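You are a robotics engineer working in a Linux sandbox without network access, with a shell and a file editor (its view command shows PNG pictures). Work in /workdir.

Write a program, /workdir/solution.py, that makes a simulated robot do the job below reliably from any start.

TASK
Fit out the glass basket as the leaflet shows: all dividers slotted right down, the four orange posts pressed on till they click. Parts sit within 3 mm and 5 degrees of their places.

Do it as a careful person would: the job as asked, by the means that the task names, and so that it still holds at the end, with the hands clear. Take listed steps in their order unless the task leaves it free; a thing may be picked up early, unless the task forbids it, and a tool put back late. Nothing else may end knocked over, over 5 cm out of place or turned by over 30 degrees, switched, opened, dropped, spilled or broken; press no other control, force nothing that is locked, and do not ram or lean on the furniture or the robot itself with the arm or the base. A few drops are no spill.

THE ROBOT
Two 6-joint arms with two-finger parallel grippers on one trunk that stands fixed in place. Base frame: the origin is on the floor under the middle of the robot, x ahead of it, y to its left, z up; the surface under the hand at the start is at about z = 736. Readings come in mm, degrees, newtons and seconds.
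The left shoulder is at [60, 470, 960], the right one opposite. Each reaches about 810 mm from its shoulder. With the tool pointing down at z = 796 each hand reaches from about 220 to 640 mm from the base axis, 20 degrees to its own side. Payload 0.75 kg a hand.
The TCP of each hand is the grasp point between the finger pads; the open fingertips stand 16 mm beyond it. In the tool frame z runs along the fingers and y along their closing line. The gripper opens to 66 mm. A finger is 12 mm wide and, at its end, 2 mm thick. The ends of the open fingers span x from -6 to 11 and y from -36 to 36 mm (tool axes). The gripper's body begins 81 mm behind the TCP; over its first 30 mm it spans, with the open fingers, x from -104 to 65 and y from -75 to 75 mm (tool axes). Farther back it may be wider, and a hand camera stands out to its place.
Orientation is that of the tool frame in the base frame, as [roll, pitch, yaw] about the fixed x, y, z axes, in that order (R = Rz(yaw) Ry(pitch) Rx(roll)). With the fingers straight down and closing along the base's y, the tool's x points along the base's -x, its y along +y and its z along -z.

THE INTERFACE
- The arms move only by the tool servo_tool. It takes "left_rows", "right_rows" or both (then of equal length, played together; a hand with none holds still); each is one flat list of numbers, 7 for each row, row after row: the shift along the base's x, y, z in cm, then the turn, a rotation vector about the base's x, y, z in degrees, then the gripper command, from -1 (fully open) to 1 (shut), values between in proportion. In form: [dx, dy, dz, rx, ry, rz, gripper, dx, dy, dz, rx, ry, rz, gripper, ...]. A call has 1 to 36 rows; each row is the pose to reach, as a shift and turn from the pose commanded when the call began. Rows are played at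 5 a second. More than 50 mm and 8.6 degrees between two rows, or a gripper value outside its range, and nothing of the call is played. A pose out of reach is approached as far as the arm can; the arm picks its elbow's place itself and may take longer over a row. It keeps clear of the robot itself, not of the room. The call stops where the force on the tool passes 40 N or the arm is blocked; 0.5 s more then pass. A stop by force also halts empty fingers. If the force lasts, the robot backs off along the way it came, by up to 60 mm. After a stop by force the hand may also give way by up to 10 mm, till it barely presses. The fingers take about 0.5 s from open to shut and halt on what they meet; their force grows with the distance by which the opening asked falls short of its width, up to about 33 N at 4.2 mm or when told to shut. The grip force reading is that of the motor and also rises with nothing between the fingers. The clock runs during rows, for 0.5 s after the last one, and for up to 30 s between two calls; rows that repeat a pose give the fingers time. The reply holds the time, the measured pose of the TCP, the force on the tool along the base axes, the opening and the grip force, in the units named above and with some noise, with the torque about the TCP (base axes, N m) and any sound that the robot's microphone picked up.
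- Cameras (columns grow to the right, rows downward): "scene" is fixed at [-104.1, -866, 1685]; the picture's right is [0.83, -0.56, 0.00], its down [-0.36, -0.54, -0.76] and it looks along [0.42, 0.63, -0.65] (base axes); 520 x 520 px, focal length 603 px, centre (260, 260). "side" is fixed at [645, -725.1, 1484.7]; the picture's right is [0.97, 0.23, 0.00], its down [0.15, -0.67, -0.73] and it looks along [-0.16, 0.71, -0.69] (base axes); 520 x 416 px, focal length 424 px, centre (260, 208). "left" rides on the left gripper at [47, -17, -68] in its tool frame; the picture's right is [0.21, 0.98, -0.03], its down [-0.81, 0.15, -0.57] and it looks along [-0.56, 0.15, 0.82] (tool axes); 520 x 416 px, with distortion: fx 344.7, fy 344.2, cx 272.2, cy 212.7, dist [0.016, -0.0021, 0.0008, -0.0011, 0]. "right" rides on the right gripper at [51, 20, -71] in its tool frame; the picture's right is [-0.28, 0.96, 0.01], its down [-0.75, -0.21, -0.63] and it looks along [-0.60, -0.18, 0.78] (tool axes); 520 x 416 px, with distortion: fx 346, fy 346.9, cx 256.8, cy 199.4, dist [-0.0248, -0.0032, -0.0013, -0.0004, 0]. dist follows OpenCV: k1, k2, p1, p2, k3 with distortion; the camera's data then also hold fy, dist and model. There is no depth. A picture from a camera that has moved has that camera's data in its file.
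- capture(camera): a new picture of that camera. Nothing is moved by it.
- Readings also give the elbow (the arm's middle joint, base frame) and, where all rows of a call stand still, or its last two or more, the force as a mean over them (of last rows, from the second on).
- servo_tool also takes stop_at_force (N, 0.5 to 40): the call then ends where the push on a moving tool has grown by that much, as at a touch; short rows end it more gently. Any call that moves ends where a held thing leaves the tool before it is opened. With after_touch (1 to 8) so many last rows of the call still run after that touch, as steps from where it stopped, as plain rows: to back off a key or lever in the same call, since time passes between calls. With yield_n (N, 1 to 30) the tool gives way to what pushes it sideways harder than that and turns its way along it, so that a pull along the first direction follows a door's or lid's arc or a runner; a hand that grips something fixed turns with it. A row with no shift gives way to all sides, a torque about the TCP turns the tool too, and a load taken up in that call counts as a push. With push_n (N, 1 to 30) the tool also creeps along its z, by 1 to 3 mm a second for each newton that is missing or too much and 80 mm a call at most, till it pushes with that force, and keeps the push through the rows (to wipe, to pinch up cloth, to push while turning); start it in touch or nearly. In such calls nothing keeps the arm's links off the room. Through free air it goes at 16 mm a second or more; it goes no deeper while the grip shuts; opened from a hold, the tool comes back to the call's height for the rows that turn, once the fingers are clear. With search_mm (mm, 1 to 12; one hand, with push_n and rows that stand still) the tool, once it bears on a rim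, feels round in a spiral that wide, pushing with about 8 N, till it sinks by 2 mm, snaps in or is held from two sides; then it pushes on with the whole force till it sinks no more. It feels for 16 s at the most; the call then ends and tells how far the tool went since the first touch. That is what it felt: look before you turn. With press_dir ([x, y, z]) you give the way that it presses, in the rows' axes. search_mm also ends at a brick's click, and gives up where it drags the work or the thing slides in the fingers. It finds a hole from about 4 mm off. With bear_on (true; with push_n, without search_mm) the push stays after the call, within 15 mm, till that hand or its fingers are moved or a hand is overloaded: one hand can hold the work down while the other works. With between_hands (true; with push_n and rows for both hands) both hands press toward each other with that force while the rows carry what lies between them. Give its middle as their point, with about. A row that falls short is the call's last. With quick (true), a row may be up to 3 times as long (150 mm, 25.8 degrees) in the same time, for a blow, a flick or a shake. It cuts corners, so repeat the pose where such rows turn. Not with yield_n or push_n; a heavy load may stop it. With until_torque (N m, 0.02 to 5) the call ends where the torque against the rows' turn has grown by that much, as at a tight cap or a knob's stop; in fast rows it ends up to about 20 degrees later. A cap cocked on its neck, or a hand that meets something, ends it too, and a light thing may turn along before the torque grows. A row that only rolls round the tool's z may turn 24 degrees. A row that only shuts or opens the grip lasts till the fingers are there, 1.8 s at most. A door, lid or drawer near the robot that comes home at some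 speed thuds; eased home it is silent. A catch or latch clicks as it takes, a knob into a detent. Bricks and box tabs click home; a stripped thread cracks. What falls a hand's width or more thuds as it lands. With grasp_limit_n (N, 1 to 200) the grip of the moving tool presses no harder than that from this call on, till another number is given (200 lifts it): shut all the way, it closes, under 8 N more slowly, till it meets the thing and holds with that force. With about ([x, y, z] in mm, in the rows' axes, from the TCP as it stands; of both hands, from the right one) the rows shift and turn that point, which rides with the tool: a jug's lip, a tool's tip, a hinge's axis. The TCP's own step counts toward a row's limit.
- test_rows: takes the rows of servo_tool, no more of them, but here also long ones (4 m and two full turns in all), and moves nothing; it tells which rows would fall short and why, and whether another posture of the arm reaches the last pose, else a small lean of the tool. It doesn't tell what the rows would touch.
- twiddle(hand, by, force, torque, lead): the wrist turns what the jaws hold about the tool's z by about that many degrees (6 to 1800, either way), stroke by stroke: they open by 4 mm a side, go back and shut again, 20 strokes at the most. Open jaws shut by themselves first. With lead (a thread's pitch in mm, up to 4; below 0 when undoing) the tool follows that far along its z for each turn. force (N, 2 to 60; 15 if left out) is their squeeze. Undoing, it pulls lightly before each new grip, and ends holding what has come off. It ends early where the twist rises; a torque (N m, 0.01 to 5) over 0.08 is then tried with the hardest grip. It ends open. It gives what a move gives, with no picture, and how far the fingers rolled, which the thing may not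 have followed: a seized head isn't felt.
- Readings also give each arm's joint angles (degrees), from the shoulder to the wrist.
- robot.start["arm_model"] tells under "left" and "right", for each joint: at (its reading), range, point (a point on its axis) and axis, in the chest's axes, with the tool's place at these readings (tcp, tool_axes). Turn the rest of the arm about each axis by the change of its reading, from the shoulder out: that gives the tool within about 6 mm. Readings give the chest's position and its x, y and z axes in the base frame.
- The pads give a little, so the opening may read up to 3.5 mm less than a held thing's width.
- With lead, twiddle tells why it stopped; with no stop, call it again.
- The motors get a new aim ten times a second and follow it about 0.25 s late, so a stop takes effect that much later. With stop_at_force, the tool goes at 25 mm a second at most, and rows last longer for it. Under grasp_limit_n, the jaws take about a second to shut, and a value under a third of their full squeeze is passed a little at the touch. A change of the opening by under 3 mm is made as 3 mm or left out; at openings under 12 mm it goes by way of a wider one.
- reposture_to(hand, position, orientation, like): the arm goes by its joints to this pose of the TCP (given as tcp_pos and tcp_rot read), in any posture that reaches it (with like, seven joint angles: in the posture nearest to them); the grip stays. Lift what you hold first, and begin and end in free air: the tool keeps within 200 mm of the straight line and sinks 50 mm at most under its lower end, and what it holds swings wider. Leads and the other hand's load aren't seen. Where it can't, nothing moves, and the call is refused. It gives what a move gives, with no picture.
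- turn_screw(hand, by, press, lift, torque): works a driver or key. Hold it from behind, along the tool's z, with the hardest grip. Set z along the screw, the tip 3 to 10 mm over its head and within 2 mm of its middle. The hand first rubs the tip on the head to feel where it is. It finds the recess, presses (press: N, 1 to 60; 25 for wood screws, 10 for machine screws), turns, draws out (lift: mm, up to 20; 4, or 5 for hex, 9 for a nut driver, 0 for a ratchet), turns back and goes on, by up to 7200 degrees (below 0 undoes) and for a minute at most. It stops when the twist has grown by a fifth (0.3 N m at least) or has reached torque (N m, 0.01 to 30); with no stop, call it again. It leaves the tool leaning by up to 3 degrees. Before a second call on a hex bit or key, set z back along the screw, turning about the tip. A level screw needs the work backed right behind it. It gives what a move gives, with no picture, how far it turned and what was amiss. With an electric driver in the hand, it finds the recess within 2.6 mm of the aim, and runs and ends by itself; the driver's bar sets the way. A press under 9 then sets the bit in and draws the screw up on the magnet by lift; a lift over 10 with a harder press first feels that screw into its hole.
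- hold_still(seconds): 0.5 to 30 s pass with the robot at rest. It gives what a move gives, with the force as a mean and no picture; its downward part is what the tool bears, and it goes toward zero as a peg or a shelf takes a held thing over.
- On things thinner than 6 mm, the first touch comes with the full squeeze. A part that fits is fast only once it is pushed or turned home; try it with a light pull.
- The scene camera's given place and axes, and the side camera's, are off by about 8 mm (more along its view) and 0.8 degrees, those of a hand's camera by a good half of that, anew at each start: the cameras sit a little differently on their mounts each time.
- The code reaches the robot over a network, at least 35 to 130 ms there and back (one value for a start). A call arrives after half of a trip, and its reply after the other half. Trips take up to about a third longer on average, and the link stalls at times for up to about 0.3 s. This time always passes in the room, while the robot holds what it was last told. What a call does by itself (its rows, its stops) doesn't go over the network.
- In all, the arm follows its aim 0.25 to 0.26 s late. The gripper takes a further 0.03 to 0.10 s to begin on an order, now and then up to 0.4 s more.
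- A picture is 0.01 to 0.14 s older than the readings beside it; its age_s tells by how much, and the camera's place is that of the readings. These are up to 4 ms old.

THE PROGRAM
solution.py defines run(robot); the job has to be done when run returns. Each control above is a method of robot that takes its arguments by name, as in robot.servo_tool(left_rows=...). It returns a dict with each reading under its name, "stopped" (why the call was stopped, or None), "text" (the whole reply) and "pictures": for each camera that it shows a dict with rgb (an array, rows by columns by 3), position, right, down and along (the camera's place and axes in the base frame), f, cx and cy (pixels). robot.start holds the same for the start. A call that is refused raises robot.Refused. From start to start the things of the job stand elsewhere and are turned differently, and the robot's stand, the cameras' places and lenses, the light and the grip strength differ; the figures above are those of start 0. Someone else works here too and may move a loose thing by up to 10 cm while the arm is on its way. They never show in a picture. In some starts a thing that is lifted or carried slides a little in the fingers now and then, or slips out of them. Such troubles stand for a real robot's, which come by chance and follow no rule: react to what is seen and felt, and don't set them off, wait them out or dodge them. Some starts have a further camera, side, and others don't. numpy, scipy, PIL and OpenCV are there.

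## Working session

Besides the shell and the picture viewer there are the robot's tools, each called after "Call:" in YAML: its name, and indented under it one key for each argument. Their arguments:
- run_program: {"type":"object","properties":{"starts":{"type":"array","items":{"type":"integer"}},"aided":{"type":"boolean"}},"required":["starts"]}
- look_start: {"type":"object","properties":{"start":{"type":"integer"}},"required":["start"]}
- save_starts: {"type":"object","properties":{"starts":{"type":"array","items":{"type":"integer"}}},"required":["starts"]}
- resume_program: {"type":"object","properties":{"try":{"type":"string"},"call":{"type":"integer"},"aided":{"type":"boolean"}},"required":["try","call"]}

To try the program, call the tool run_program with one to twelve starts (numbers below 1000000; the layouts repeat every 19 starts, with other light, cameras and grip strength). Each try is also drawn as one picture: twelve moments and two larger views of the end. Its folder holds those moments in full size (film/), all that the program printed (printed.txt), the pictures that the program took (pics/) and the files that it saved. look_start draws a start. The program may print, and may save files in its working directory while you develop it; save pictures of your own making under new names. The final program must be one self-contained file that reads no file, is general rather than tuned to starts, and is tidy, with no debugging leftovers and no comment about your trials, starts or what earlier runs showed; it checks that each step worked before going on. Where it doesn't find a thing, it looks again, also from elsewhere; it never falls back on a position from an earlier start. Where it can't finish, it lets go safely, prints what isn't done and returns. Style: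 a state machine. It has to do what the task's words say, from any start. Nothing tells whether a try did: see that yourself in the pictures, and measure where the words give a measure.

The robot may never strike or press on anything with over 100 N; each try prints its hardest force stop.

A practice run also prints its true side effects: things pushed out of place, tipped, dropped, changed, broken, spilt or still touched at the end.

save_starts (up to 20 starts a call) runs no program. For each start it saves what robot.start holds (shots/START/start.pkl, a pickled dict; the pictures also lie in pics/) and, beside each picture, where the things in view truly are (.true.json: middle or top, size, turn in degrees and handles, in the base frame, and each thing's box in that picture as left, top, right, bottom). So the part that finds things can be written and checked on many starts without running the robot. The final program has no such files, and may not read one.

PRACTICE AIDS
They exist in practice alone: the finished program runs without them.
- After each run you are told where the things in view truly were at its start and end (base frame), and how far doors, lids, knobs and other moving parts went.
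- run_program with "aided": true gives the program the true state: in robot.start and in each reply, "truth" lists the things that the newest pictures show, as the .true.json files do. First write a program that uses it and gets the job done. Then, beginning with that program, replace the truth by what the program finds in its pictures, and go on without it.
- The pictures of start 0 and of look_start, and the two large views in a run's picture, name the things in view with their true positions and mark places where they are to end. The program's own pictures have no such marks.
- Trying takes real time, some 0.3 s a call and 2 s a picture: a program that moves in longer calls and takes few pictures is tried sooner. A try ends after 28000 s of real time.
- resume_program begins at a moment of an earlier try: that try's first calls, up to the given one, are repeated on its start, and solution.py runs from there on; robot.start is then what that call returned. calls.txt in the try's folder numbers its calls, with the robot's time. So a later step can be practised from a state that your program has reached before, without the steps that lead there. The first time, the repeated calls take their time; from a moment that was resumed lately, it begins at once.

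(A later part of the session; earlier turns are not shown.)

```bash
cd /workdir && cat src/c_basket.py src/e_arm.py
```

```text
# --------------------------------------------------------------------------
# The basket.  The kit's measures are for scale 1; the scale is measured.
# --------------------------------------------------------------------------

PITCH, BAR, FLOOR = 17.0, 4.3, 7.5
INNER, OUTER, RIM = 170.8, 177.3, 69.9
BLOCK, BLOCK_TOP = 149.4, 70.5
SLOTS = np.array([-102.0, -34.0, 34.0, 102.0])
PEG, PEG_TOP = 163.4, 86.3
BEIGE = np.array([1.11, 1.04, 0.85])        # each camera is balanced to show the rim like this


def four_ways(vectors):
    return np.concatenate([np.array(vectors, float) @ turn(Z, 90 * k)[:3, :3].T
                           for k in range(4)])


def scaled_edges(edges, scale):
    return np.array(edges, float) * np.array([scale, 1, 1, 1])[:, None]


def facing(edges, eye):
    return edges[((eye - edges[:, 0]) * edges[:, 3]).sum(1) >= 0]


class Basket:
    """Finds the basket's pose (origin under its middle) in a picture."""

    GRID = four_ways([[[PITCH * i + BAR / 2, PITCH * j, FLOOR], Y, -X, NONE]
                      for i in range(-9, 10) for j in np.arange(-8.5, 9)])
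    RIMS = four_ways(
        [edge for y in np.arange(-144.0, 145, 4) for edge in (
            [[INNER, y, RIM], Y, X, NONE],
            [[OUTER, y, RIM + 0.7], Y, NONE, -X],
            [[OUTER, y, RIM], Y, -X, X])]
        + [[[BLOCK, side * y, BLOCK_TOP], Y, X, NONE]
           for y in range(153, 170, 4) for side in (1, -1)])
    BOXES = four_ways([[[INNER + 0.8, -176, 0], [OUTER - 1.5, 176, RIM - 0.6]],
                       [[BLOCK + 0.6, BLOCK + 0.6, 0], [176, 176, RIM - 0.6]],
                       [[PEG - 7, PEG - 7, 0], [PEG + 7, PEG + 7, PEG_TOP]]]
                      + [[[INNER - 9, y - 7, 0], [INNER, y + 7, RIM - 0.6]] for y in SLOTS])

    def __init__(self, scale):
        self.scale = scale
        self.grid, self.rims = scaled_edges(self.GRID, scale), scaled_edges(self.RIMS, scale)
        self.boxes = self.BOXES * scale
        self.bulk = np.array([[[-184, -184, 0], [184, 184, RIM + 2]]]) * scale
        self.contents = []

    def solids(self, pose):
        return [(pose, self.boxes), *((pose @ seat, boxes) for seat, boxes in self.contents)]

    def in_view(self, picture, pose):
        """The samples of the floor's grid and of the rims that the picture should show."""
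        eye = carried(inverse(pose), picture.eye)
        steep = norm(self.grid[:, 0, :2] - eye[:2], axis=1) < 1.7 * eye[2]
        return [edges[picture.shows(carried(pose, edges[:, 0]), self.solids(pose))]
                for edges in (self.grid[steep], facing(self.rims, eye))]

    def refined(self, picture, pose, spans=(3, 2, 1.5, 1.5)):
        return fitted(pose, [(picture, np.concatenate(self.in_view(picture, pose)))], spans)

    def rim_tints(self, picture, pose, rims):
        """The colours on the rim beside its samples, each scaled to a mean of 1."""
        if not len(rims):
            return np.zeros((0, 3))
        points = rims[:, 0].copy()
        points[:, :2] *= (INNER + OUTER) / 2 * self.scale / np.abs(points[:, :2]).max(1)[:, None]
        colours = picture.colours(carried(pose, points)) + 1
        return colours / colours.mean(1, keepdims=True)

    def support(self, pictures, pose):
        """How well each sample fits: of the grid, and of the beige rims along x and along y."""
        groups = []
        for picture in pictures:
            grid, rims = self.in_view(picture, pose)
            beige = norm(self.rim_tints(picture, pose, rims) - BEIGE, axis=1) < 0.11
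            scores = picture.agreement(pose, rims) * beige
            lengthwise = np.abs(rims[:, 1, 0]) > 0.5
            groups.append([picture.agreement(pose, grid), scores[lengthwise], scores[~lengthwise]])
        return [np.concatenate(group) for group in zip(*groups)]

    def spotted(self, picture, plane):
        """A rough pose: where the plane shows most of a square grid of the floor's pitch."""
        step = 3.0
        image, seen, axis = picture.plan(plane @ shift(FLOOR * Z), 480, step)
        gray = np.log(image.mean(2) + 20)
        detail = np.clip(gray - blurred(gray, 3), -0.3, 0.3) * seen
        x, y = np.meshgrid(axis, axis)
        finds = []
        for yaw in np.arange(-45, 45, 7.5):
            strengths = []
            for dx, dy, _ in turn(Z, yaw)[:3, :2].T:
                wave = detail * np.exp(2j * np.pi * (x * dx + y * dy) / (PITCH * self.scale))
                strengths.append(norm(blurred(np.dstack([wave.real, wave.imag]), 5), axis=2))
            strength = np.minimum(*strengths) ** 2
            total = cv2.blur(strength, (110, 110), borderType=cv2.BORDER_CONSTANT)
            row, column = np.unravel_index(total.argmax(), total.shape)
            weight = strength * (np.hypot(x - axis[column], y - axis[row]) < 230) + 1e-12
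            middle = [np.average(x, weights=weight), np.average(y, weights=weight), 0]
            finds.append((total.max(), yaw, middle))
        _, yaw, middle = max(finds)
        return plane @ shift(middle) @ turn(Z, yaw)

    def squared(self, picture, pose):
        """The pose turned about the camera till its axes run along the picture's edges."""
        gray = blurred(picture.gray, 0.6)
        slopes = np.dstack([cv2.Scharr(gray, -1, 1, 0), cv2.Scharr(gray, -1, 0, 1)])
        grid = carried(pose, self.grid[:, 0])
        pixels = picture.project(grid[picture.shows(grid)]).astype(int)
        near = np.zeros(gray.shape, np.uint8)
        near[pixels[:, 1], pixels[:, 0]] = 1
        outlines = cv2.Canny(np.clip(gray, 0, 255).astype(np.uint8), 20, 50)
        rows, columns = np.nonzero(outlines & cv2.dilate(near, np.ones((41, 41))))
        slopes = slopes[rows, columns]
        lines = np.c_[slopes, -(slopes * np.c_[columns, rows]).sum(1)] @ picture.lens
        lines /= norm(lines, axis=1, keepdims=True) + 1e-9
        camera = inverse(pose) @ picture.pose
        for width in np.repeat([0.15, 0.1, 0.05, 0.03], [3, 5, 8, 8]):
            planes = lines @ camera[:3, :3].T
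            axes = np.eye(3)[np.abs(planes).argmin(1)]
            miss, rate = (planes * axes).sum(1), np.cross(planes, axes)
            weight = norm(slopes, axis=1) * np.exp(-0.5 * (miss / width) ** 2)
            change = np.linalg.solve(rate.T @ (rate * weight[:, None]) + np.eye(3),
                                     rate.T @ (weight * miss))
            camera = nudged(camera, np.r_[-np.degrees(change), NONE])
        return picture.pose @ inverse(camera)

    def on_grid(self, picture, pose):
        """The pose shifted till its grid has the pitch and phase that the picture shows."""
        pitch = PITCH * self.scale
        floor = pose @ shift(FLOOR * self.scale * Z)
        image, seen, axis = picture.plan(floor, 140, 1.0)
        eye = carried(inverse(floor), picture.eye)
        seen &= np.hypot(axis - eye[0], axis[:, None] - eye[1]) < 1.5 * eye[2]
        gray = image.mean(2)
        detail = (gray - cv2.blur(gray, (17, 17))) * seen
        pitches = pitch * np.linspace(0.85, 1.15, 300)
        waves = np.exp(2j * np.pi * axis / pitches[:, None]) @ np.c_[detail.sum(0), detail.sum(1)]
        peak = np.abs(waves).prod(1).argmax()
        origin = np.r_[np.angle(waves[peak]) / (2 * np.pi) * pitches[peak], 0]
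        return pose @ shift(eye - (eye - origin) * pitch / pitches[peak])

    def sought(self, picture, pose):
        """The empty basket's pose, from a guess that may be tilted and far off; or None."""
        pose = self.on_grid(picture, self.squared(picture, pose))
        pose = fitted(pose, [(picture, self.in_view(picture, pose)[0])], (3, 2, 1.5))

        def merit(option):
            grid, rims = self.in_view(picture, option)
            return ((picture.agreement(option, grid[::3]) - 0.6).sum()
                    + (picture.agreement(option, rims[::2]) - 0.35).sum())

        for axis, cells in ((X, 8), (Y, 8), (X, 3), (Y, 3)):
            steps = PITCH * self.scale * np.arange(-cells, cells + 1)
            pose = max((pose @ shift(step * axis) for step in steps), key=merit)
        pose = self.refined(picture, pose)
        scores = [agreement(pose, [(picture, edges)]) for edges in self.in_view(picture, pose)]
        return pose if min(scores) > 0.7 else None

    def followed(self, pictures, expected):
        """The pose after it may have slid on the table; None if the pictures do not tell."""
        def rated(pose, rounds=((5, 3), (2, 1.5)), least=0.27):
            for spans in rounds:
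                views = [(p, np.concatenate(self.in_view(p, pose))) for p in pictures]
                pose = fitted(pose, views, spans, ON_TABLE)
            loose = fitted(pose, views, (2, 1.5), (0.2, 0.2, 0.2, 1, 1, 1))
            grid, *rims = self.support(pictures, loose)
            way = norm(difference(pose, expected) * [3, 3, 3, 1, 1, 1])
            share, margin = (least, -8) if way < 9 else (max(least, 0.5), 5)
            merit = (np.concatenate(rims) - 0.45).sum()
            fits = (merit > 5 and grid.sum() > share * len(grid) - 12
                    and all(scores.sum() > share * len(scores) + margin for scores in rims))
            if least > 0.5 and not fits or least < 0.5 and fits and way > 3: note('is_at', round(way, 1), [(len(g), round(float(g.mean()), 2)) for g in (grid, *rims) if len(g)])
            return fits * (merit + min(len(grid), 100) * grid.sum() / (len(grid) + 10)
                           + max(0, 10 - way)), pose

        score, pose = rated(expected, least=0.7)
        if not score:
            plane, angles = expected @ shift(RIM * self.scale * Z), np.arange(-30, 30, 0.75)
            scores = sum(picture.matches(plane, self.rims[self.rims[:, 2].any(1)][::3], 130,
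                                         angles, 2) for picture in pictures)
            guesses = [match @ inverse(plane) @ expected
                       for match in itertools.islice(best_matches(scores, plane, angles, 2), 6)]
            guesses += [expected @ shift([x, y, 0]) for x in (0, -5, 5) for y in (0, -5, 5)]
            score, pose = best([rated(expected, [(2, 1.5)]), *map(rated, guesses)])
        return pose if score else None


# --------------------------------------------------------------------------
# An arm: its true pose from its readings, and moves that allow for friction
# --------------------------------------------------------------------------

WIDE = 66.0
SAG = np.array([0, 0.21, 0.11, 0.6, 0.6, 0])                # degrees for each N m of own weight
GIVE = np.array([0.2, 0.27, 0.19, 0.6, 0.42, 0.6])           # degrees for each N m of load
PLAY = np.array([0.13, 0.58, 0.42, 0.12, 0.17, 0.18])       # half the dead band of friction
PLAY_BY_LOAD = np.array([0, 0.085, 0, 0, 0, 0])
SIGHT_HOLE = np.array([20, 0, 16])      # the camera aims through this point of the tool's frame
HAND = np.array([[0, 0, -25, 45], [-10, 35, -100, 58], [-10, -35, -100, 58], [-85, 0, -117, 38],
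                 [0, 0, -160, 50]])
BODY = np.array([[[-65, -75, -200], [50, 75, -65]], [[-115, -30, -150], [0, 30, -90]]])
OUTPOSTS = np.array([[x, k * y, z] for k in (1, -1)
                     for x, y, z in ((15, 75, -75), (-15, 75, -75), (-110, 25, -100))])
TRUNK_EDGE = np.array([165, 833])       # x and z of the front edge of the robot's own platform


def finger_boxes(opening):
    """The fingers, as slices that thicken from the tips, and their knuckles."""
    finger = np.array([[[-4 - 0.36 * back, 0, 8 - back],
                        [10 + 0.17 * back, 5 + 0.4 * back, 16 - back]]
                       for back in range(0, 80, 8)] + [[[10, 0, -62], [32, 34, -38]]])
    finger += opening / 2 * Y + [[-1], [1]]
    return np.concatenate([finger, finger * [1, -1, 1]])


@functools.cache
def hand_points(opening):
    """Points all over the fingers and the gripper's body, in the tool's frame."""
    boxes = np.r_[finger_boxes(opening), BODY]
    shares = np.array(list(itertools.product((0.1, 0.5, 0.9), (0.1, 0.5, 0.9), (0.9,))))
    return (boxes[:, :1] + shares * (boxes[:, 1:] - boxes[:, :1])).reshape(-1, 3)


def hand_balls(tool):
    return np.c_[carried(tool, HAND[:, :3]), HAND[:, 3]]


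def gap(balls, others):
    return (norm(balls[:, None, :3] - others[:, :3], axis=2) - balls[:, 3:] - others[:, 3]).min()


class Arm:
    def __init__(self, robot, name):
        self.robot, self.name = robot, name
        self.chain = Chain(robot.start["arm_model"][name], robot.start["chest position"])
        self.side = np.sign(self.chain.shoulder[1])
        self.read(robot.start)
        self.preview = Picture(robot.start["pictures"][name])
        self.mount = inverse(self.chain.forward(self.joints)) @ self.preview.pose
        self.base, self.offsets, self.camera = np.eye(4), np.zeros(6), self.mount
        self.slack, self.trim = np.zeros(6), np.zeros(6)
        self.aim = self.resting
        self.asked, self.adrift = WIDE, False       # adrift: the aim is known only roughly
        self.load, self.other, self.heard = None, None, ""
        self.balance = np.ones(3)

    def read(self, reply):
        tool = shift(reply[self.name + "_tcp_pos"])
        angles = reply[self.name + "_tcp_rot"]
        tool[:3, :3] = Rotation.from_euler("xyz", angles, degrees=True).as_matrix()
        self.joints = self.chain.backward(tool)
        self.opening = reply[self.name + "_opening"]

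    @property
    def tool(self):
        return self.tool_at(self.joints)

    @property
    def holds(self):
        return self.asked == 0 and self.opening > 1.2

    @property
    def resting(self):
        """The aim that keeps the arm where it is."""
        return self.chain.forward(self.order(self.joints, 0))

    def tool_at(self, joints):
        return self.base @ self.chain.forward(joints + self.offsets)

    def joints_for(self, tool):
        return self.chain.backward(inverse(self.base) @ tool) - self.offsets

    def strain(self, tool, sink=0):
        """0 for an easy pose; over 1 near a joint's end, a straight arm or wrist, or the trunk.

        sink: how far below the pose the hand will be aimed, to press.
        """
        wrist = self.chain.wrist(inverse(self.base) @ tool)
        q = self.joints_for(tool)
        room = (carried(tool, OUTPOSTS)[:, ::2] - TRUNK_EDGE - [0, sink]).max(1).min()
        return max(0, (norm(wrist) - 530) / 60, (260 - norm(wrist[:2])) / 110, (q[1] - 65) / 12,
                   (32 - q[4]) / 17, (q[4] - 105) / 15, (max(abs(q[[3, 5]])) - 135) / 30,
                   (55 - room) / 50)

    def play(self, joints):
        return PLAY + PLAY_BY_LOAD * np.abs(self.chain.loads(joints))

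    def order(self, joints, slack):
        """The joints to command so that the arm comes to rest at these."""
        return joints - SAG * self.chain.loads(joints) + slack * self.play(joints) + self.trim

    def send(self, aims):
        """Play commanded poses."""
        grip = 1 - 2 * self.asked / WIDE
        dense = []
        for before, aim in zip([self.aim, *aims], aims):
            change = difference(aim, before)
            count = int(max(norm(change[:3]) / 8, norm(change[3:]) / 48)) + 1
            dense += [nudged(before, change * (k + 1) / count) for k in range(count)]
        for first in range(0, len(dense), 36):
            part = dense[first:first + 36]
            change = difference(np.array(part), self.aim)
            rows = np.c_[change[:, 3:] / 10, change[:, :3], np.full(len(part), grip)]
            reply = self.robot.servo_tool(**{self.name + "_rows": rows.ravel().tolist()})
            self.read(reply)
            self.aim = part[-1]
            self.heard += reply.get("heard", "")
            short = re.search(r"out of reach.*?row (\d+)", reply["text"])
            if reply["stopped"] or short:
                self.aim = self.resting if reply["stopped"] else part[int(short[1]) - 1]
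                self.adrift = True
                raise Trouble(reply["stopped"] or f"the {self.name} arm fell short")

    def follow(self, path, free=True):
        """Move through joint positions; in free air, learn from where the arm ends."""
        start, slack, aims = self.joints, self.slack, []
        for before, joints in zip([start, *path], path):
            slack = np.clip(slack + (joints - before) / 0.06, -1, 1)
            aims.append(self.chain.forward(self.order(joints, slack)))
        self.send(aims)
        if free and self.adrift:
            self.aim, self.adrift = self.chain.forward(self.order(self.joints, slack)), False
        play = self.play(self.joints)
        lag = wrapped(self.chain.backward(self.aim) - self.order(self.joints, 0))
        sliding = slack * (self.joints - start) > 0.15
        self.slack = np.where(sliding, slack, np.clip(lag / play, -1, 1))
        if free:
            self.trim = self.trim + 0.75 * (lag - self.slack * play)

    def slide(self, target, step, free=True):
        """Move the tool in a straight line, by about step mm a row."""
        start = self.tool
        change = difference(target, start)
        count = int(max(norm(change[:3]) / 5, norm(change[3:]) / step)) + 1
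        self.follow([self.joints_for(nudged(start, change * (k + 1) / count))
                     for k in range(count)], free)

    def lowest(self, tool):
        points = [[0, 0, 16], [65, 0, -81], *OUTPOSTS]
        if self.load is not None:
            points += list(carried(self.load.in_hand, self.load.corners))
        return carried(tool, points)[:, 2].min()

    def swing(self, target):
        """Move joint by joint, sinking no lower on the way than at the lower end."""
        start, end = self.joints, self.joints_for(target)
        floor = min(self.lowest(self.tool), self.lowest(target))
        change = difference(target, self.tool)
        count = int(max(norm(change[:3]) / 5.5, norm(change[3:]) / 28,
                        np.abs(end - start).max() / 7)) + 2
        path = []
        for t in np.arange(1, count + 1) / count:
            tool = self.tool_at(start + (end - start) * (t - 0.08 * np.sin(2 * np.pi * t)))
            path.append(self.joints_for(shift(max(0, floor - self.lowest(tool)) * Z) @ tool))
        self.follow(path + [end])

    def settle(self, target, within=1.0, height=2.5, lever=100.0, tries=8):
        """Correct the pose in small steps; lever is the mm that a radian of error counts."""
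        weights, trim = np.r_[np.full(3, np.radians(lever)), 1, 1, within / height], self.trim
        miss = np.zeros(6)
        for done in range(tries):
            before, miss = miss, difference(target, self.tool)
            if norm(miss * weights) < within:
                return
            if done and norm(miss[3:]) > 3: note('settle', done, miss[3:])
            if done > 1 and norm(miss[3:]) > 5.5 and miss[3:] @ before[3:] > 30:
                self.trim = trim
                raise Trouble("something is in the way")
            rates = self.chain.jacobian(self.joints + self.offsets) * weights[:, None]
            matrix = rates.T @ rates + np.diag([0.3, 6, 0.3, 0.1, 0.1, 0.1])
            self.follow([self.joints + np.linalg.solve(matrix, rates.T @ (miss * weights))])

    def press(self, force):
        """Bear down on what the hand touches with up to this force, and ease off again."""
        bends = -force * GIVE * np.degrees(self.chain.jacobian(self.joints)[5]) / 1000
        shares = np.r_[np.linspace(0.1, 1, 10), 1, 1]
        self.send(list(self.chain.forward(self.chain.backward(self.aim) + np.outer(shares, bends))))
        note('press', force, last(self.name + '_force'))
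        self.ease_off()

    def ease_off(self):
        change = difference(self.resting, self.aim)
        self.slack = np.zeros(6)
        self.send([nudged(self.aim, share * change) for share in (0.4, 0.7, 1)])

    def set_fingers(self, opening, rows=3):
        self.asked = opening
        self.send([self.aim] * rows)

    def looking(self, eye, target, spin=0, yaw=None):
        """The tool's pose at which the camera looks from eye at target, past the fingers."""
        def aimed(way):
            x, y, z = way
            return turn(X, heading([z, -y])) @ turn(Y, heading([np.hypot(y, z), x]))

        start = hand_pose(eye, heading(target - eye) if yaw is None else yaw)
        return (start @ aimed((target - eye) @ start[:3, :3]) @ turn(Z, spin)
                @ aimed(SIGHT_HOLE - self.camera[:3, 3]).T @ shift(-self.camera[:3, 3]))

    def would_see(self, tool, points):
        """The share of the points that the camera would show with the tool at this pose."""
        self.preview.pose = tool @ self.camera
        self.preview.blockers = [(tool, finger_boxes(WIDE)), *self.other.solids()]
        return self.preview.shows(points).mean()

    def viewpoint(self, eye, target, spin=0, yaw=None):
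        """As looking, from as near to eye as the arm gets with ease."""
        home = self.chain.shoulder + [260, -160 * self.side, 200]
        options = [self.looking(eye + part * (home - eye), target, spin, yaw)
                   for part in np.linspace(0, 1, 21)]
        return min(options, key=lambda tool: max(self.strain(tool), 0.85))

    def balls(self, tool):
        """Balls (middle and radius) that cover the hand and the forearm."""
        links = self.chain.links(self.chain.backward(tool))
        forearm = np.linspace(links[2][:3, 3], links[4][:3, 3], 5)
        return np.r_[hand_balls(tool), np.c_[forearm, np.full(5, 50)]]

    def solids(self):
        return [(self.tool, np.r_[finger_boxes(self.opening), BODY])]

    def photograph(self):
        picture = Picture(self.robot.capture(camera=self.name)["pictures"][self.name], self.balance)
        picture.joints = self.joints = self.chain.backward(picture.pose @ inverse(self.mount))
        picture.pose = self.tool @ self.camera
        picture.blockers = [(self.tool, finger_boxes(self.opening)), *self.other.solids()]
        keep('shot', pose=picture.pose, tool=self.tool, opening=self.opening, blockers=picture.blockers, other=self.other.tool, balance=self.balance)
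        return picture


def calibrate(arms, sights, basket, scale):
    """Fit each arm's joint offsets, foot and camera mount to its sights of the basket.

    A sight is (arm, joints, the camera's pose in the basket's frame at scale 1).
    Gives the basket's pose, the kit's scale and each sight's miss in mm.
    """
    spread = np.r_[0.5, 0.5, 0.5, 6, 6, 6, 1, 0.5, 0.5, 2.5, 2.5, 2.5, 0.3, 0.3, 0.3, 3, 3, 6]
    groups = [[k for k, sight in enumerate(sights) if sight[0] is arm] for arm in arms]
    joints, cameras = (np.array([sight[k] for sight in sights]) for k in (1, 2))

    def adopt(values):
        for arm, own in zip(arms, values[5:].reshape(len(arms), -1) * spread):
            arm.base = nudged(shift(arm.chain.shoulder), own[:6]) @ shift(-arm.chain.shoulder)
            arm.offsets = own[6:12]
            arm.camera = arm.mount @ nudged(np.eye(4), own[12:])
        return (nudged(levelled(basket), np.r_[0, 0, values[:4] * [10, 50, 50, 50]]),
                scale * (1 + 0.05 * values[4]))

    def misses(values):
        pose, size = adopt(values)
        seen = cameras.copy()
        seen[:, :3, 3] *= size
        result = np.zeros((len(sights), 6))
        for arm, group in zip(arms, groups):
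            if group:
                result[group] = difference(arm.tool_at(joints[group]) @ arm.camera,
                                           pose @ seen[group])
        return result * [6, 6, 6, 1, 1, 1]

    def errors(values):
        miss = misses(values) / 0.35
        return np.r_[(miss / (1 + (miss ** 2).sum(1, keepdims=True) / 25) ** 0.35).ravel(), values]

    values = least_squares(errors, np.zeros(5 + len(arms) * len(spread)), max_nfev=40).x
    return *adopt(values), norm(misses(values), axis=1)
```

```bash
cd /workdir && cat src/d_parts.py
```

```text
# --------------------------------------------------------------------------
# The parts
# --------------------------------------------------------------------------

LENGTH, HEIGHT, THICK, SLOT_WIDTH = 338.0, 61.0, 4.0, 5.0
RADIUS, SHOULDER, NUB, TALL = 11.0, 36.0, 6.5, 48.5
TRAY_FLOOR, DIVIDER_SEAT, POST_SEAT = 4.0, 8.3, 72.3
UPRIGHT = (1e-3, 1e-3, 1e-3, 20, 20, 0.3)


class Grip:
    """A way to hold a part: the tool's pose in its frame, and the opening before and after."""

    def __init__(self, cost, pose, opening, width):
        self.cost, self.pose, self.opening, self.width = cost, pose, opening, width


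def misplacement(part, pose, seat):
    """How far each corner of a part's foot is from its place, in the seat's axes."""
    foot = part.corners[part.corners[:, 2] == part.corners[:, 2].min()]
    return min((carried(inverse(seat) @ pose @ spin, foot) - foot for spin in turn(Z, part.spins)),
               key=norm)


@functools.cache
def face_grips(scale):
    """By a divider's faces, from above, where the fingers end in the middle of a cell."""
    return [Grip(cost + abs(lean - 15) / 100,
                 hand_pose([lean / 10 - offset * scale, 0, abs(lean) / 7 - depth], 0, lean),
                 14, THICK * scale)
            for offset, depth, cost in ((68, 18, 0), (68, 11, 0.2), (68, 1, 1.5),
                                        (135, 17, 0.5), (135, 11, 0.7), (135, 1, 2.5))
            for lean in range(-10, 36, 5)]


@functools.cache
def width_grips(scale):
    """Across a divider's width, with the fingertips just past the far face or level with it."""
    face = shift(-HEIGHT / 2 * scale * Z) @ turn(X, 90)
    return [Grip(1 + (offset + abs(lean)) / 100 - depth / 10,
                 face @ turn(Z, yaw) @ hand_pose([-offset * scale, 0, -depth], 0, lean)
                 @ shift([-3, 0, -16]), WIDE, HEIGHT * scale)
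            for yaw, offset, depth, lean
            in itertools.product((0, 180), (0, 68), (2, 7), (-15, 0, 15, 30))]


@functools.cache
def tab_grips(scale, depth):
    """Across the tab between two slots, this far under the top; they need no room beside it."""
    tab = (SLOTS[1] - SLOTS[0] - SLOT_WIDTH) * scale
    return [Grip(1.5 + (abs(offset) + abs(lean)) / 150 - reach / 10,
                 shift([offset * scale, 0, -depth]) @ turn(X, 90)
                 @ hand_pose(-reach * Z, yaw, lean) @ shift([-3, 0, -16]), min(tab + 3, WIDE), tab)
            for yaw, offset, reach, lean
            in itertools.product((90, -90), (0, 68, -68), (2, 4), range(-45, 46, 15))]


@functools.cache
def post_grips(scale, leans=range(0, 51, 5), outward=4):
    """Across a post, so far out from the TCP."""
    return [Grip(abs(lean - 25) / 100, hand_pose(24 * scale * Z, 0, lean) @ shift([-4, 0, -outward]),
                 38, 2 * RADIUS * scale) for lean in leans]


def slanting_grips(scale):
    """Those that can both take up a lying post and set it on its peg."""
    return post_grips(scale, (-56, -49, -42, 50, 57, 64), 9)


@functools.cache
def lifting_grips(scale):
    """Those that only serve to lay a lying post elsewhere: steeply across it, or by its ends."""
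    side = shift(TALL / 2 * scale * Z) @ turn(Y, -90)
    return (post_grips(scale, (-125, -108, -90, -72, 76, 90, 108, 125), 9)
            + [Grip(1.5 + abs(lean) / 100, side @ hand_pose(NONE, yaw, lean) @ shift([-3, 0, -10]),
                    TALL * scale + 12, TALL * scale)
               for yaw in (90, -90) for lean in range(-30, 46, 15)])


class Divider:
    """A divider's shape; its origin is the middle of its top edge, x runs along it."""

    spins, sink, least_room, fallen = np.array([0, 180]), 0, 1, False

    def __init__(self, colour, scale):
        self.colour, self.scale, self.pose, self.in_hand = colour, scale, None, None
        self.picks = self.puts = face_grips(scale)
        self.entry = (RIM - DIVIDER_SEAT) * scale
        sides = (1, -1)
        along = np.arange(-164.0, 165, 4)
        outer = ([[[x, 0, 0], Z] for x in along]
                 + [[[x, 0, -HEIGHT], -Z] for x in along if np.abs(x - SLOTS).min() > 8]
                 + [[[k * LENGTH / 2, 0, -z], k * X] for k in sides for z in range(4, 58, 3)])
        inner = ([[[x + k * SLOT_WIDTH / 2, 0, -z], -k * X] for x in SLOTS for k in sides
                  for z in range(34, 53, 3)]
                 + [sample for x in range(-136, 137, 68) for z in (12, 22) for k in sides
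                    for sample in ([[x + 17 * k, 0, -z], -k * X],
                                   [[x - 7, 0, 2.2 * k - z], -k * Z],
                                   [[x + 7, 0, 2.2 * k - z], -k * Z])])
        self.outer, self.inner = np.array(outer, float), np.array(inner, float)
        for outline in (self.outer, self.inner):
            if colour == "grey":
                outline[:, :, 2] = [-HEIGHT, 0] - outline[:, :, 2]
            outline[:, 0] *= scale
        self.size = np.array([LENGTH, THICK, HEIGHT]) * scale
        self.boxes = np.array([[[-0.5, -0.7, -1.02], [0.5, 0.7, 0.02]]]) * self.size
        self.corners = np.array([[x, 0, z] for z in (-1, 0) for x in (-0.5, 0.5)]) * self.size
        self.top = np.array([[point + k * self.size[1] / 2 * Y, X, -k * Y, NONE]
                             for k in sides for point, normal in self.outer if normal[2] > 0])

    @property
    def held_aright(self):
        """Whether it is held by its faces, as it has to be to go in."""
        return abs(self.in_hand[1, 1]) > 0.5

    @staticmethod
    def has_entered(aside, depth):
        return aside < 4.5 and depth > 5

    def face(self, eye):
        """The edges of the outline, the slots and the windows, as they show from eye."""
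        front = np.sign(eye[1]) * self.size[1] / 2 * Y
        edges = [[point + front, np.cross(normal, Y), NONE, NONE]
                 for point, normal in [*self.outer, *self.inner] if (eye - point) @ normal <= 0]
        for point, normal in self.outer:
            steepness = (eye - point) @ normal / norm(eye - point)
            if steepness > 0.4 and normal[2] > 0:
                edges.append([point + front, X, Z - front, NONE])
            elif steepness > 0:
                edges.append([point - front, np.cross(normal, Y), NONE, NONE])
        return np.array(edges)

    def views(self, pictures, pose, solids=()):
        """For each picture the top's edges if it looks down on them, else the face's."""
        views = []
        for picture in pictures:
            eye = carried(inverse(pose), picture.eye)
            edges = self.top if abs(eye[1]) < 0.6 * eye[2] else self.face(eye)
            views.append((picture, edges[picture.shows(carried(pose, edges[:, 0]), solids)]))
        return views

    def coloured(self, pictures, spots, solids):
        """The share of the spots that show in one even colour, which is the divider's."""
        low, high = (1.3, np.inf) if self.colour == "blue" else (0.87, 1.4)
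        votes = []
        for picture in pictures:
            colours = picture.colours(spots)[picture.shows(spots, solids)] + 5
            if len(colours):
                even = np.abs(np.log(colours / np.median(colours, 0))).max(1) < 0.3
                blueness = colours[:, 2] / colours[:, 0]
                votes += list(even & (low < blueness) & (blueness < high))
        return sum(votes) / (len(votes) + 10)

    def depth(self, z):
        """The depth under the top of what is z from the edge without slots."""
        return (z if self.colour == "blue" else HEIGHT - z) * self.scale

    def refined(self, pictures, pose, solids=(), spread=FREE, first=()):
        """How well its face's edges and colour fit the pictures near a pose, and where."""
        faces = [self.face(carried(inverse(pose), picture.eye)) for picture in pictures]
        views = [(picture, face[picture.shows(carried(pose, face[:, 0]), solids)])
                 for picture, face in zip(pictures, faces)]
        pose = fitted(pose, views, (*first, 6, 4, 3, 2, 1.5), spread)
        edges = min(agreement(pose, [(picture, face[np.abs(face[:, 1, k]) > 0.5])
                                     for picture, face in views]) for k in (0, 2))
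        spots = carried(pose, [[(cell + x) * self.scale, 0, -self.depth(z)] for z in (5, 33, 42, 51)
                               for cell in range(-136, 137, 68) for x in (-20, -7, 7, 20)])
        return edges * self.coloured(pictures, spots, solids), pose

    def centred(self, pictures, pose, reach):
        """The pose slid lengthwise to where the top's colour breaks off at ends and slots."""
        along = np.arange(-190 - reach, 191 + reach, 1.0)
        points = carried(pose, np.outer(along, X))
        top = np.abs(along) < self.size[0] / 2
        if self.colour == "grey":
            top &= np.abs(along[:, None] / self.scale - SLOTS).min(1) > 6
        pattern = np.diff(top.astype(float))[reach:-reach]
        breaks = np.zeros(len(along) - 1)
        for picture in pictures:
            seen, shades = picture.shows(points), np.log(picture.colours(points) + 25)
            if (seen & top).sum() > 40:
                unlike = np.tanh(norm(shades - np.median(shades[seen & top], 0), axis=1) / 0.5)
                breaks -= np.diff(unlike) * (seen[1:] & seen[:-1])
        fit = np.correlate(gaussian_filter1d(breaks, 2), pattern)
        return pose @ shift((fit.argmax() - reach) * X) if fit.max() > 0.03 else pose

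    def followed(self, picture):
        """Its pose if it still stands where it stood, else None."""
        (_, edges), = self.views([picture], self.pose)
        near = norm(carried(self.pose, edges[:, 0]) - picture.eye, axis=1) < 230
        views = [(picture, edges[near])]
        pose = max((self.pose @ shift(y * Y) for y in np.arange(-6, 6, 0.4)),
                   key=lambda option: agreement(option, views, 1.5))
        pose = fitted(pose, views, (3, 2), (1e-3, 1e-3, 3, 1e-3, 10, 0.1))
        slid = norm(self.centred([picture], pose, 25)[:3, 3] - pose[:3, 3])
        note('divider followed', agreement(pose, views), difference(pose, self.pose), round(slid))
        return pose if slid < 15 and agreement(pose, views) > 0.4 else None

    def in_fingers(self, own, other, tool, solids):
        """Its pose, from the holding hand's picture and one of its face; or None."""
        expected = tool @ self.in_hand
        if not self.held_aright:
            score, pose = self.refined([own, other], expected, solids, (1,) * 6, (14, 10))
            note('in fingers', score, 0, difference(inverse(expected) @ pose, np.eye(4)))
            return pose if score > 0.15 else None

        def rated(guess):
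            pose = guess
            for spans in ((4, 3), (2, 1.5)):
                face = self.face(carried(inverse(pose), other.eye))
                face = face[other.shows(carried(pose, face[:, 0]), solids)]
                points = carried(pose, self.top[:, 0])
                top = unsigned(self.top[own.shows(points) & (norm(points - own.eye, axis=1) > 45)])
                pose = fitted(pose, [(other, face), (own, top)], spans,
                              (0.15, 3, 0.15, 5, 0.3, 5), guess)
            upright = np.abs(face[:, 1, 2]) > 0.5
            return min(agreement(pose, [(other, face[some])]) for some in (upright, ~upright)), pose

        finds = [rated(expected)]
        if finds[0][0] < 0.55:
            flat = turn(X, 90)
            pivot = shift(carried(inverse(self.in_hand), NONE) * [1, 0, 1]) @ flat
            plane, angles = expected @ pivot, np.arange(-60, 60, 0.6)
            edges = self.face(carried(inverse(expected), other.eye))[::2]
            edges[:, 0] -= pivot[:3, 3]
            scores = other.matches(plane, edges @ flat[:3, :3], 25, angles, 1.5)
            finds += [rated(match @ inverse(pivot)) for match
                      in itertools.islice(best_matches(scores, plane, angles, 1.5), 4)]
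        score, pose = best(finds)
        note('in fingers', score, len(finds), difference(inverse(expected) @ pose, np.eye(4)))
        return pose if score > 0.3 else None

    def at_seat(self, pictures, seat, solids):
        """Its pose if its top edge shows in this seat, right down or not; else None."""
        top = unsigned(self.top)
        views = [(picture, top[picture.shows(carried(seat, top[:, 0] + 2 * Z), solids)])
                 for picture in pictures]

        def rated(guess, spans, spread):
            pose = fitted(guess, views, spans, spread)
            coloured = self.coloured(pictures, carried(pose, top[:, 0] * X), ()) > 0.25
            return agreement(pose, views) * coloured, pose

        score, pose = rated(seat, (3, 2, 1.5), (1e-3, 1, 0.1, 1e-3, 0.3, 3))
        if score < 0.55:
            guesses = [raised(seat, (one + other) / 2) @ turn(Y, heading([LENGTH, one - other]))
                       for one, other in itertools.product(range(0, 66, 7), repeat=2)]
            score, pose = best(rated(guess, (6, 3, 1.5), (1e-3, 2, 1, 1e-3, 3, 5))
                               for guess in guesses)
        note('seated', score, carried(inverse(seat) @ pose, self.corners[2:])[:, 2].max(), carried(inverse(seat) @ pose, self.corners[2:])[:, 1:].ravel())
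        keep('seated', pose=pose, colour=self.colour)
        return pose if score > 0.55 else None


def standing_dividers(pictures, table, scale):
    """The dividers that stand in a tray near table's origin, roughly along its x."""
    plain = Divider("blue", scale)
    plane, angles = table @ shift((TRAY_FLOOR + HEIGHT) * scale * Z), np.arange(-42, 42, 0.6)
    scores = sum(picture.matches(plane, plain.top[::2], 200, angles, 1.5) for picture in pictures)
    found, tried = [], []

    def gaps(pose, other):
        return np.abs(carried(inverse(other) @ pose, plain.top[:, 0] * X)[:, 1])

    for pose in best_matches(scores, plane, angles, 1.5):
        if (len(tried) > 16 or any(gaps(pose, other.pose).min() < 5 for other in found)
                or any(gaps(pose, other).max() < 5 for other in tried)):
            continue
        tried.append(pose)
        views = plain.views(pictures, pose)
        tops = [picture.colours(carried(pose, edges[:, 0] * X)) for picture, edges in views
                if len(edges) > 20]
        seen = [picture.shows(carried(pose, plain.top[:, 0])) for picture in pictures]
        if len(tops) < 2 or np.any(seen, 0).mean() < 0.7:
            continue
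        red, _, blue = np.median(np.concatenate(tops), 0)
        part = Divider("blue" if blue > 1.5 * red else "grey", scale)
        pose = fitted(pose, views, (2, 1.5), (1e-3, 0.1, 3, 1e-3, 5, 0.3))
        part.pose = part.centred(pictures, pose, 45)
        score = agreement(part.pose, part.views(pictures, part.pose))
        if score > 0.3: note('divider', part.colour, round(blue / red, 2), part.pose[:3, 3], heading(pose[:3, 0]), np.any(seen, 0).mean(), score)
        if score > 0.5:
            found.append(part)
    return found


class FallenDivider(Divider):
    """A divider that lies or leans anyhow; it may be taken by its edges, too."""

    fallen = True

    def __init__(self, colour, scale):
        super().__init__(colour, scale)
        self.picks = self.puts + width_grips(scale) + tab_grips(scale, self.depth(47))

    def sightings(self, pictures, table, solids):
        """Scores and poses, from each stroke as long as a window or the edge between two slots."""
        cell = np.array([[point, np.cross(normal, Y), NONE, NONE]
                         for point, normal in [*self.outer[::2], *self.inner] if abs(point[0]) < 40])
        for ends, (length, z) in itertools.product(strokes(pictures), ((33, 24.2), (56, HEIGHT))):
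            way, middle = ends[1] - ends[0], ends.mean(0)
            if (abs(norm(way) / self.scale - length) > 5 or abs(way[2]) > 0.35 * length
                    or not 0 < middle[2] - table[2, 3] < 130 or clearance([middle], solids) < 2):
                continue
            line = shift(middle) @ turn(Z, heading(way)) @ turn(Y, heading([norm(way[:2]), -way[2]]))
            views = [(picture, cell) for picture in pictures if picture.shows(ends, solids).all()]
            if len(views) > 1:
                pose = max(line @ turn(X, np.arange(0, 360, 6)) @ shift(self.depth(z) * Z),
                           key=lambda option: agreement(option, views, 2))
                pose = fitted(pose, views, (4, 3, 2))
                if agreement(pose, views, 1.5) > 0.55:
                    for x in range(-136, 137, 68):
                        yield self.refined(pictures, pose @ shift(x * self.scale * X), solids)

    def followed(self, picture):
        score, pose = self.refined([picture], self.pose, spread=(0.1, 0.1, 0.1, 1, 1, 1))
        note('fallen followed', score, difference(pose, self.pose))
        return pose if score > 0.3 else None


class Post:
    """A post's shape; its origin is the middle of its foot, z runs up along it."""

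    colour = "orange"
    spins, sink, least_room, fallen = np.arange(0, 360, 15), 50, -3, False

    def __init__(self, scale):
        self.scale, self.pose, self.in_hand = scale, None, None
        self.picks, self.puts = post_grips(scale), post_grips(scale) + slanting_grips(scale)
        self.entry = (PEG_TOP - POST_SEAT) * scale
        self.boxes = np.array([[[-12, -12, 0], [12, 12, TALL]]]) * scale
        self.corners = four_ways([[RADIUS, 0, 0], [NUB, 0, TALL]]) * scale

    @property
    def held_aright(self):
        """Whether it is held from above, as it has to be to go on."""
        return self.in_hand[2, 2] < -0.3

    @staticmethod
    def has_entered(aside, depth):
        return aside < min(4.5, 2.2 + depth)

    def outline(self, eye):
        """The edges of its silhouette from eye."""
        eye = eye / self.scale
        edges = []
        for radius, low, high in ((RADIUS, 0, SHOULDER), (NUB, SHOULDER, TALL - 1)):
            graze = np.degrees(np.arccos(radius / max(norm(eye[:2]), radius)))
            for out in turn(Z, heading(eye) + np.array([graze, -graze]))[:, :3, 0]:
                edges += [[radius * out + z * Z, Z, -out, NONE]
                          for z in np.arange(low + 2, high - 1, 2) if graze > 60]
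            for out in turn(Z, np.arange(0, 360, 120 / radius))[:, :3, 0]:
                for z, end in ((low, -Z), (high, Z)):
                    way = eye - radius * out - z * Z
                    if (way @ out > 0) != (way @ end > 0):
                        edges.append([eye - way, np.cross(Z, out), -out - end, NONE])
        edges = np.array(edges)
        rays = eye - edges[:, 0]
        lines = edges[:, 0] + np.arange(-50, 50)[:, None, None] * rays / norm(eye)
        width = np.where(lines[..., 2] < SHOULDER, RADIUS, NUB) - 0.3
        inside = (norm(lines[..., :2], axis=2) < width) & (abs(lines[..., 2] - 24) < 24)
        return scaled_edges(edges[~inside.any(0)], self.scale)

    def tinted_views(self, pictures, pose, solids):
        outlines = [self.outline(carried(inverse(pose), picture.eye)) for picture in pictures]
        return [(picture.orange, edges[picture.shows(carried(pose, edges[:, 0]), solids)])
                for picture, edges in zip(pictures, outlines)]

    def views(self, pictures, pose, solids):
        tinted = self.tinted_views(pictures, pose, solids)
        return [(picture, unsigned(edges)) for picture, (_, edges) in zip(pictures, tinted)]

    def refined(self, pictures, guess, spread, solids=(), rough=((14, 10), (7, 5), (3,))):
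        """The pose near guess that fits best, and how well its colour fits each picture."""
        pose = guess
        for spans in rough:
            pose = fitted(pose, self.tinted_views(pictures, pose, solids), spans, spread, guess)
        spans = (3, 2, 1.5) if rough else (5, 3, 2, 1.5)
        pose = fitted(pose, self.views(pictures, pose, solids), spans, spread, guess)
        return pose, [(picture.steps(pose, edges, 2.5) > 12).sum() / (len(edges) + 3)
                      for picture, edges in self.tinted_views(pictures, pose, solids)]

    def followed(self, picture):
        """Its pose if it still stands where it stood, else None."""
        toward = turn(Z, heading(carried(inverse(self.pose), picture.eye)))
        pose, (score,) = self.refined([picture], self.pose @ toward,
                                      (1e-3, 1e-3, 1e-3, 0.1, 10, 0.1))
        note('post followed', score, difference(pose @ toward.T, self.pose))
        return pose @ toward.T if score > 0.6 else None

    def in_fingers(self, own, other, tool, solids):
        """Its pose, from the holding hand's picture and the other hand's; or None."""
        expected, pivot = tool @ self.in_hand, shift(TALL / 2 * self.scale * Z)

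        def rated(angle, **how):
            guess = expected @ pivot @ turn(Y, angle) @ inverse(pivot)
            spread = (0.2, 1.5 + abs(angle) / 10, 1e-3, 3, 0.5, 3)
            pose, scores = self.refined([own, other], guess, spread, solids, **how)
            scores += [agreement(pose, [view], slack)
                       for view, slack in zip(self.views([own, other], pose, solids), (2, 1))]
            return np.mean(scores) - norm(difference(pose, expected)[:3]) / 1000, pose

        finds = [rated(0, rough=()), rated(0)]
        if best(finds)[0] < 0.71:
            finds += map(rated, range(-105, 106, 14))
        score, pose = best(finds)
        note('in fingers', score, len(finds), difference(inverse(expected) @ pose, np.eye(4)))
        return pose if score > 0.58 else None

    def at_seat(self, pictures, seat, solids):
        """Its pose if it shows on this seat's peg, right down or not; else None."""
        pose, scores = self.refined(pictures, seat, (1e-3, 1e-3, 1e-3, 1, 1, 3), solids)
        note('seated', max(scores), pose[2, 3] - seat[2, 3], np.array(scores), (pose - seat)[:2, 3])
        keep('seated', pose=pose, colour=self.colour)
        return pose if max(scores) > 0.7 and norm(pose[:2, 3] - seat[:2, 3]) < 4 else None


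def orange_spots(picture, height):
    """The points at a height under which the picture has an orange patch of a post's size."""
    red, green, _ = np.moveaxis(picture.rgb, 2, 0)
    mask = (picture.orange.gray > 38) & (green < 0.72 * red) & (green > 0.25 * red)
    _, _, sizes, middles = cv2.connectedComponentsWithStats(mask.astype(np.uint8))
    for area, middle in zip(sizes[1:, cv2.CC_STAT_AREA], middles[1:]):
        ray = picture.ray(middle)
        depth = (height - picture.eye[2]) / ray[2]
        if 0 < depth < 700 and 200 < area * depth ** 2 / picture.focal.prod() < 1600:
            yield picture.eye + depth * ray


def standing_posts(pictures, table, scale):
    """The posts that stand on the table or in a tray."""
    found = []
    for picture in pictures:
        for spot in orange_spots(picture, table[2, 3] + 27):
            if all(norm(spot[:2] - other.pose[:2, 3]) > 20 for other in found):
                part = Post(scale)
                part.pose, scores = part.refined(pictures, shift(spot - 23 * Z), UPRIGHT)
                if sorted(scores)[-2] > 0.6: note('post', part.pose[:3, 3] - table[2, 3] * Z, np.array(scores))
                if sorted(scores)[-2] > 0.8 and max(scores) > 0.9:
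                    found.append(part)
    return found


class FallenPost(Post):
    """A post that lies on its side, its x pointing down."""

    spins, sink, fallen = np.array([0, 180]), 0, True

    def __init__(self, scale):
        super().__init__(scale)
        self.picks = slanting_grips(scale) + lifting_grips(scale)

    def lying(self, middle, yaw):
        return shift(middle) @ turn(Z, yaw) @ turn(Y, 90) @ shift(-21 * self.scale * Z)

    def sightings(self, pictures, table, solids):
        """Scores and poses, from each orange patch that is not one of the solids."""
        for picture, yaw in itertools.product(pictures, range(0, 360, 45)):
            for spot in orange_spots(picture, table[2, 3] + 15):
                if picture.shows(spot[None], solids)[0]:
                    pose, scores = self.refined(pictures, self.lying(spot, yaw),
                                                (40, 2, 1e-3, 5, 20, 20), solids)
                    yield np.mean(sorted(scores)[-2:]) ** 3, pose

    def followed(self, picture):
        pose, (score,) = self.refined([picture], self.pose, (5, 1e-3, 1e-3, 0.1, 10, 1))
        note('fallen followed', score, difference(pose, self.pose))
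        return pose if score > 0.6 else None


def fallen_part(like, scans, table, solids):
    """The fallen part of this kind that a scan shows best; or None."""
    part = FallenPost(like.scale) if isinstance(like, Post) else FallenDivider(like.colour, like.scale)
    core = np.linspace(part.corners, part.corners[::-1], 50)[5:-5].reshape(-1, 3)

    def possible(pose):
        """It rests on the solids, is not sunk in them and is not one of them."""
        return -4 < clearance(carried(pose, core), solids) < 30 and all(
            np.abs(misplacement(part, pose, other)[:, 1:]).max() > 10 for other, _ in solids)

    finds = [(score, pose) for pictures in scans
             for score, pose in part.sightings(pictures, table, solids) if possible(pose)]
    score, part.pose = best(finds)
    if score: note('fallen', score, carried(part.pose, part.corners).mean(0) - table[2, 3] * Z, part.pose[2, :3], heading(part.pose[:3, 2]))
    keep('fallen', pose=part.pose, colour=part.colour)
    return part if score > (0.62 if isinstance(part, Post) else 0.35) else None
```

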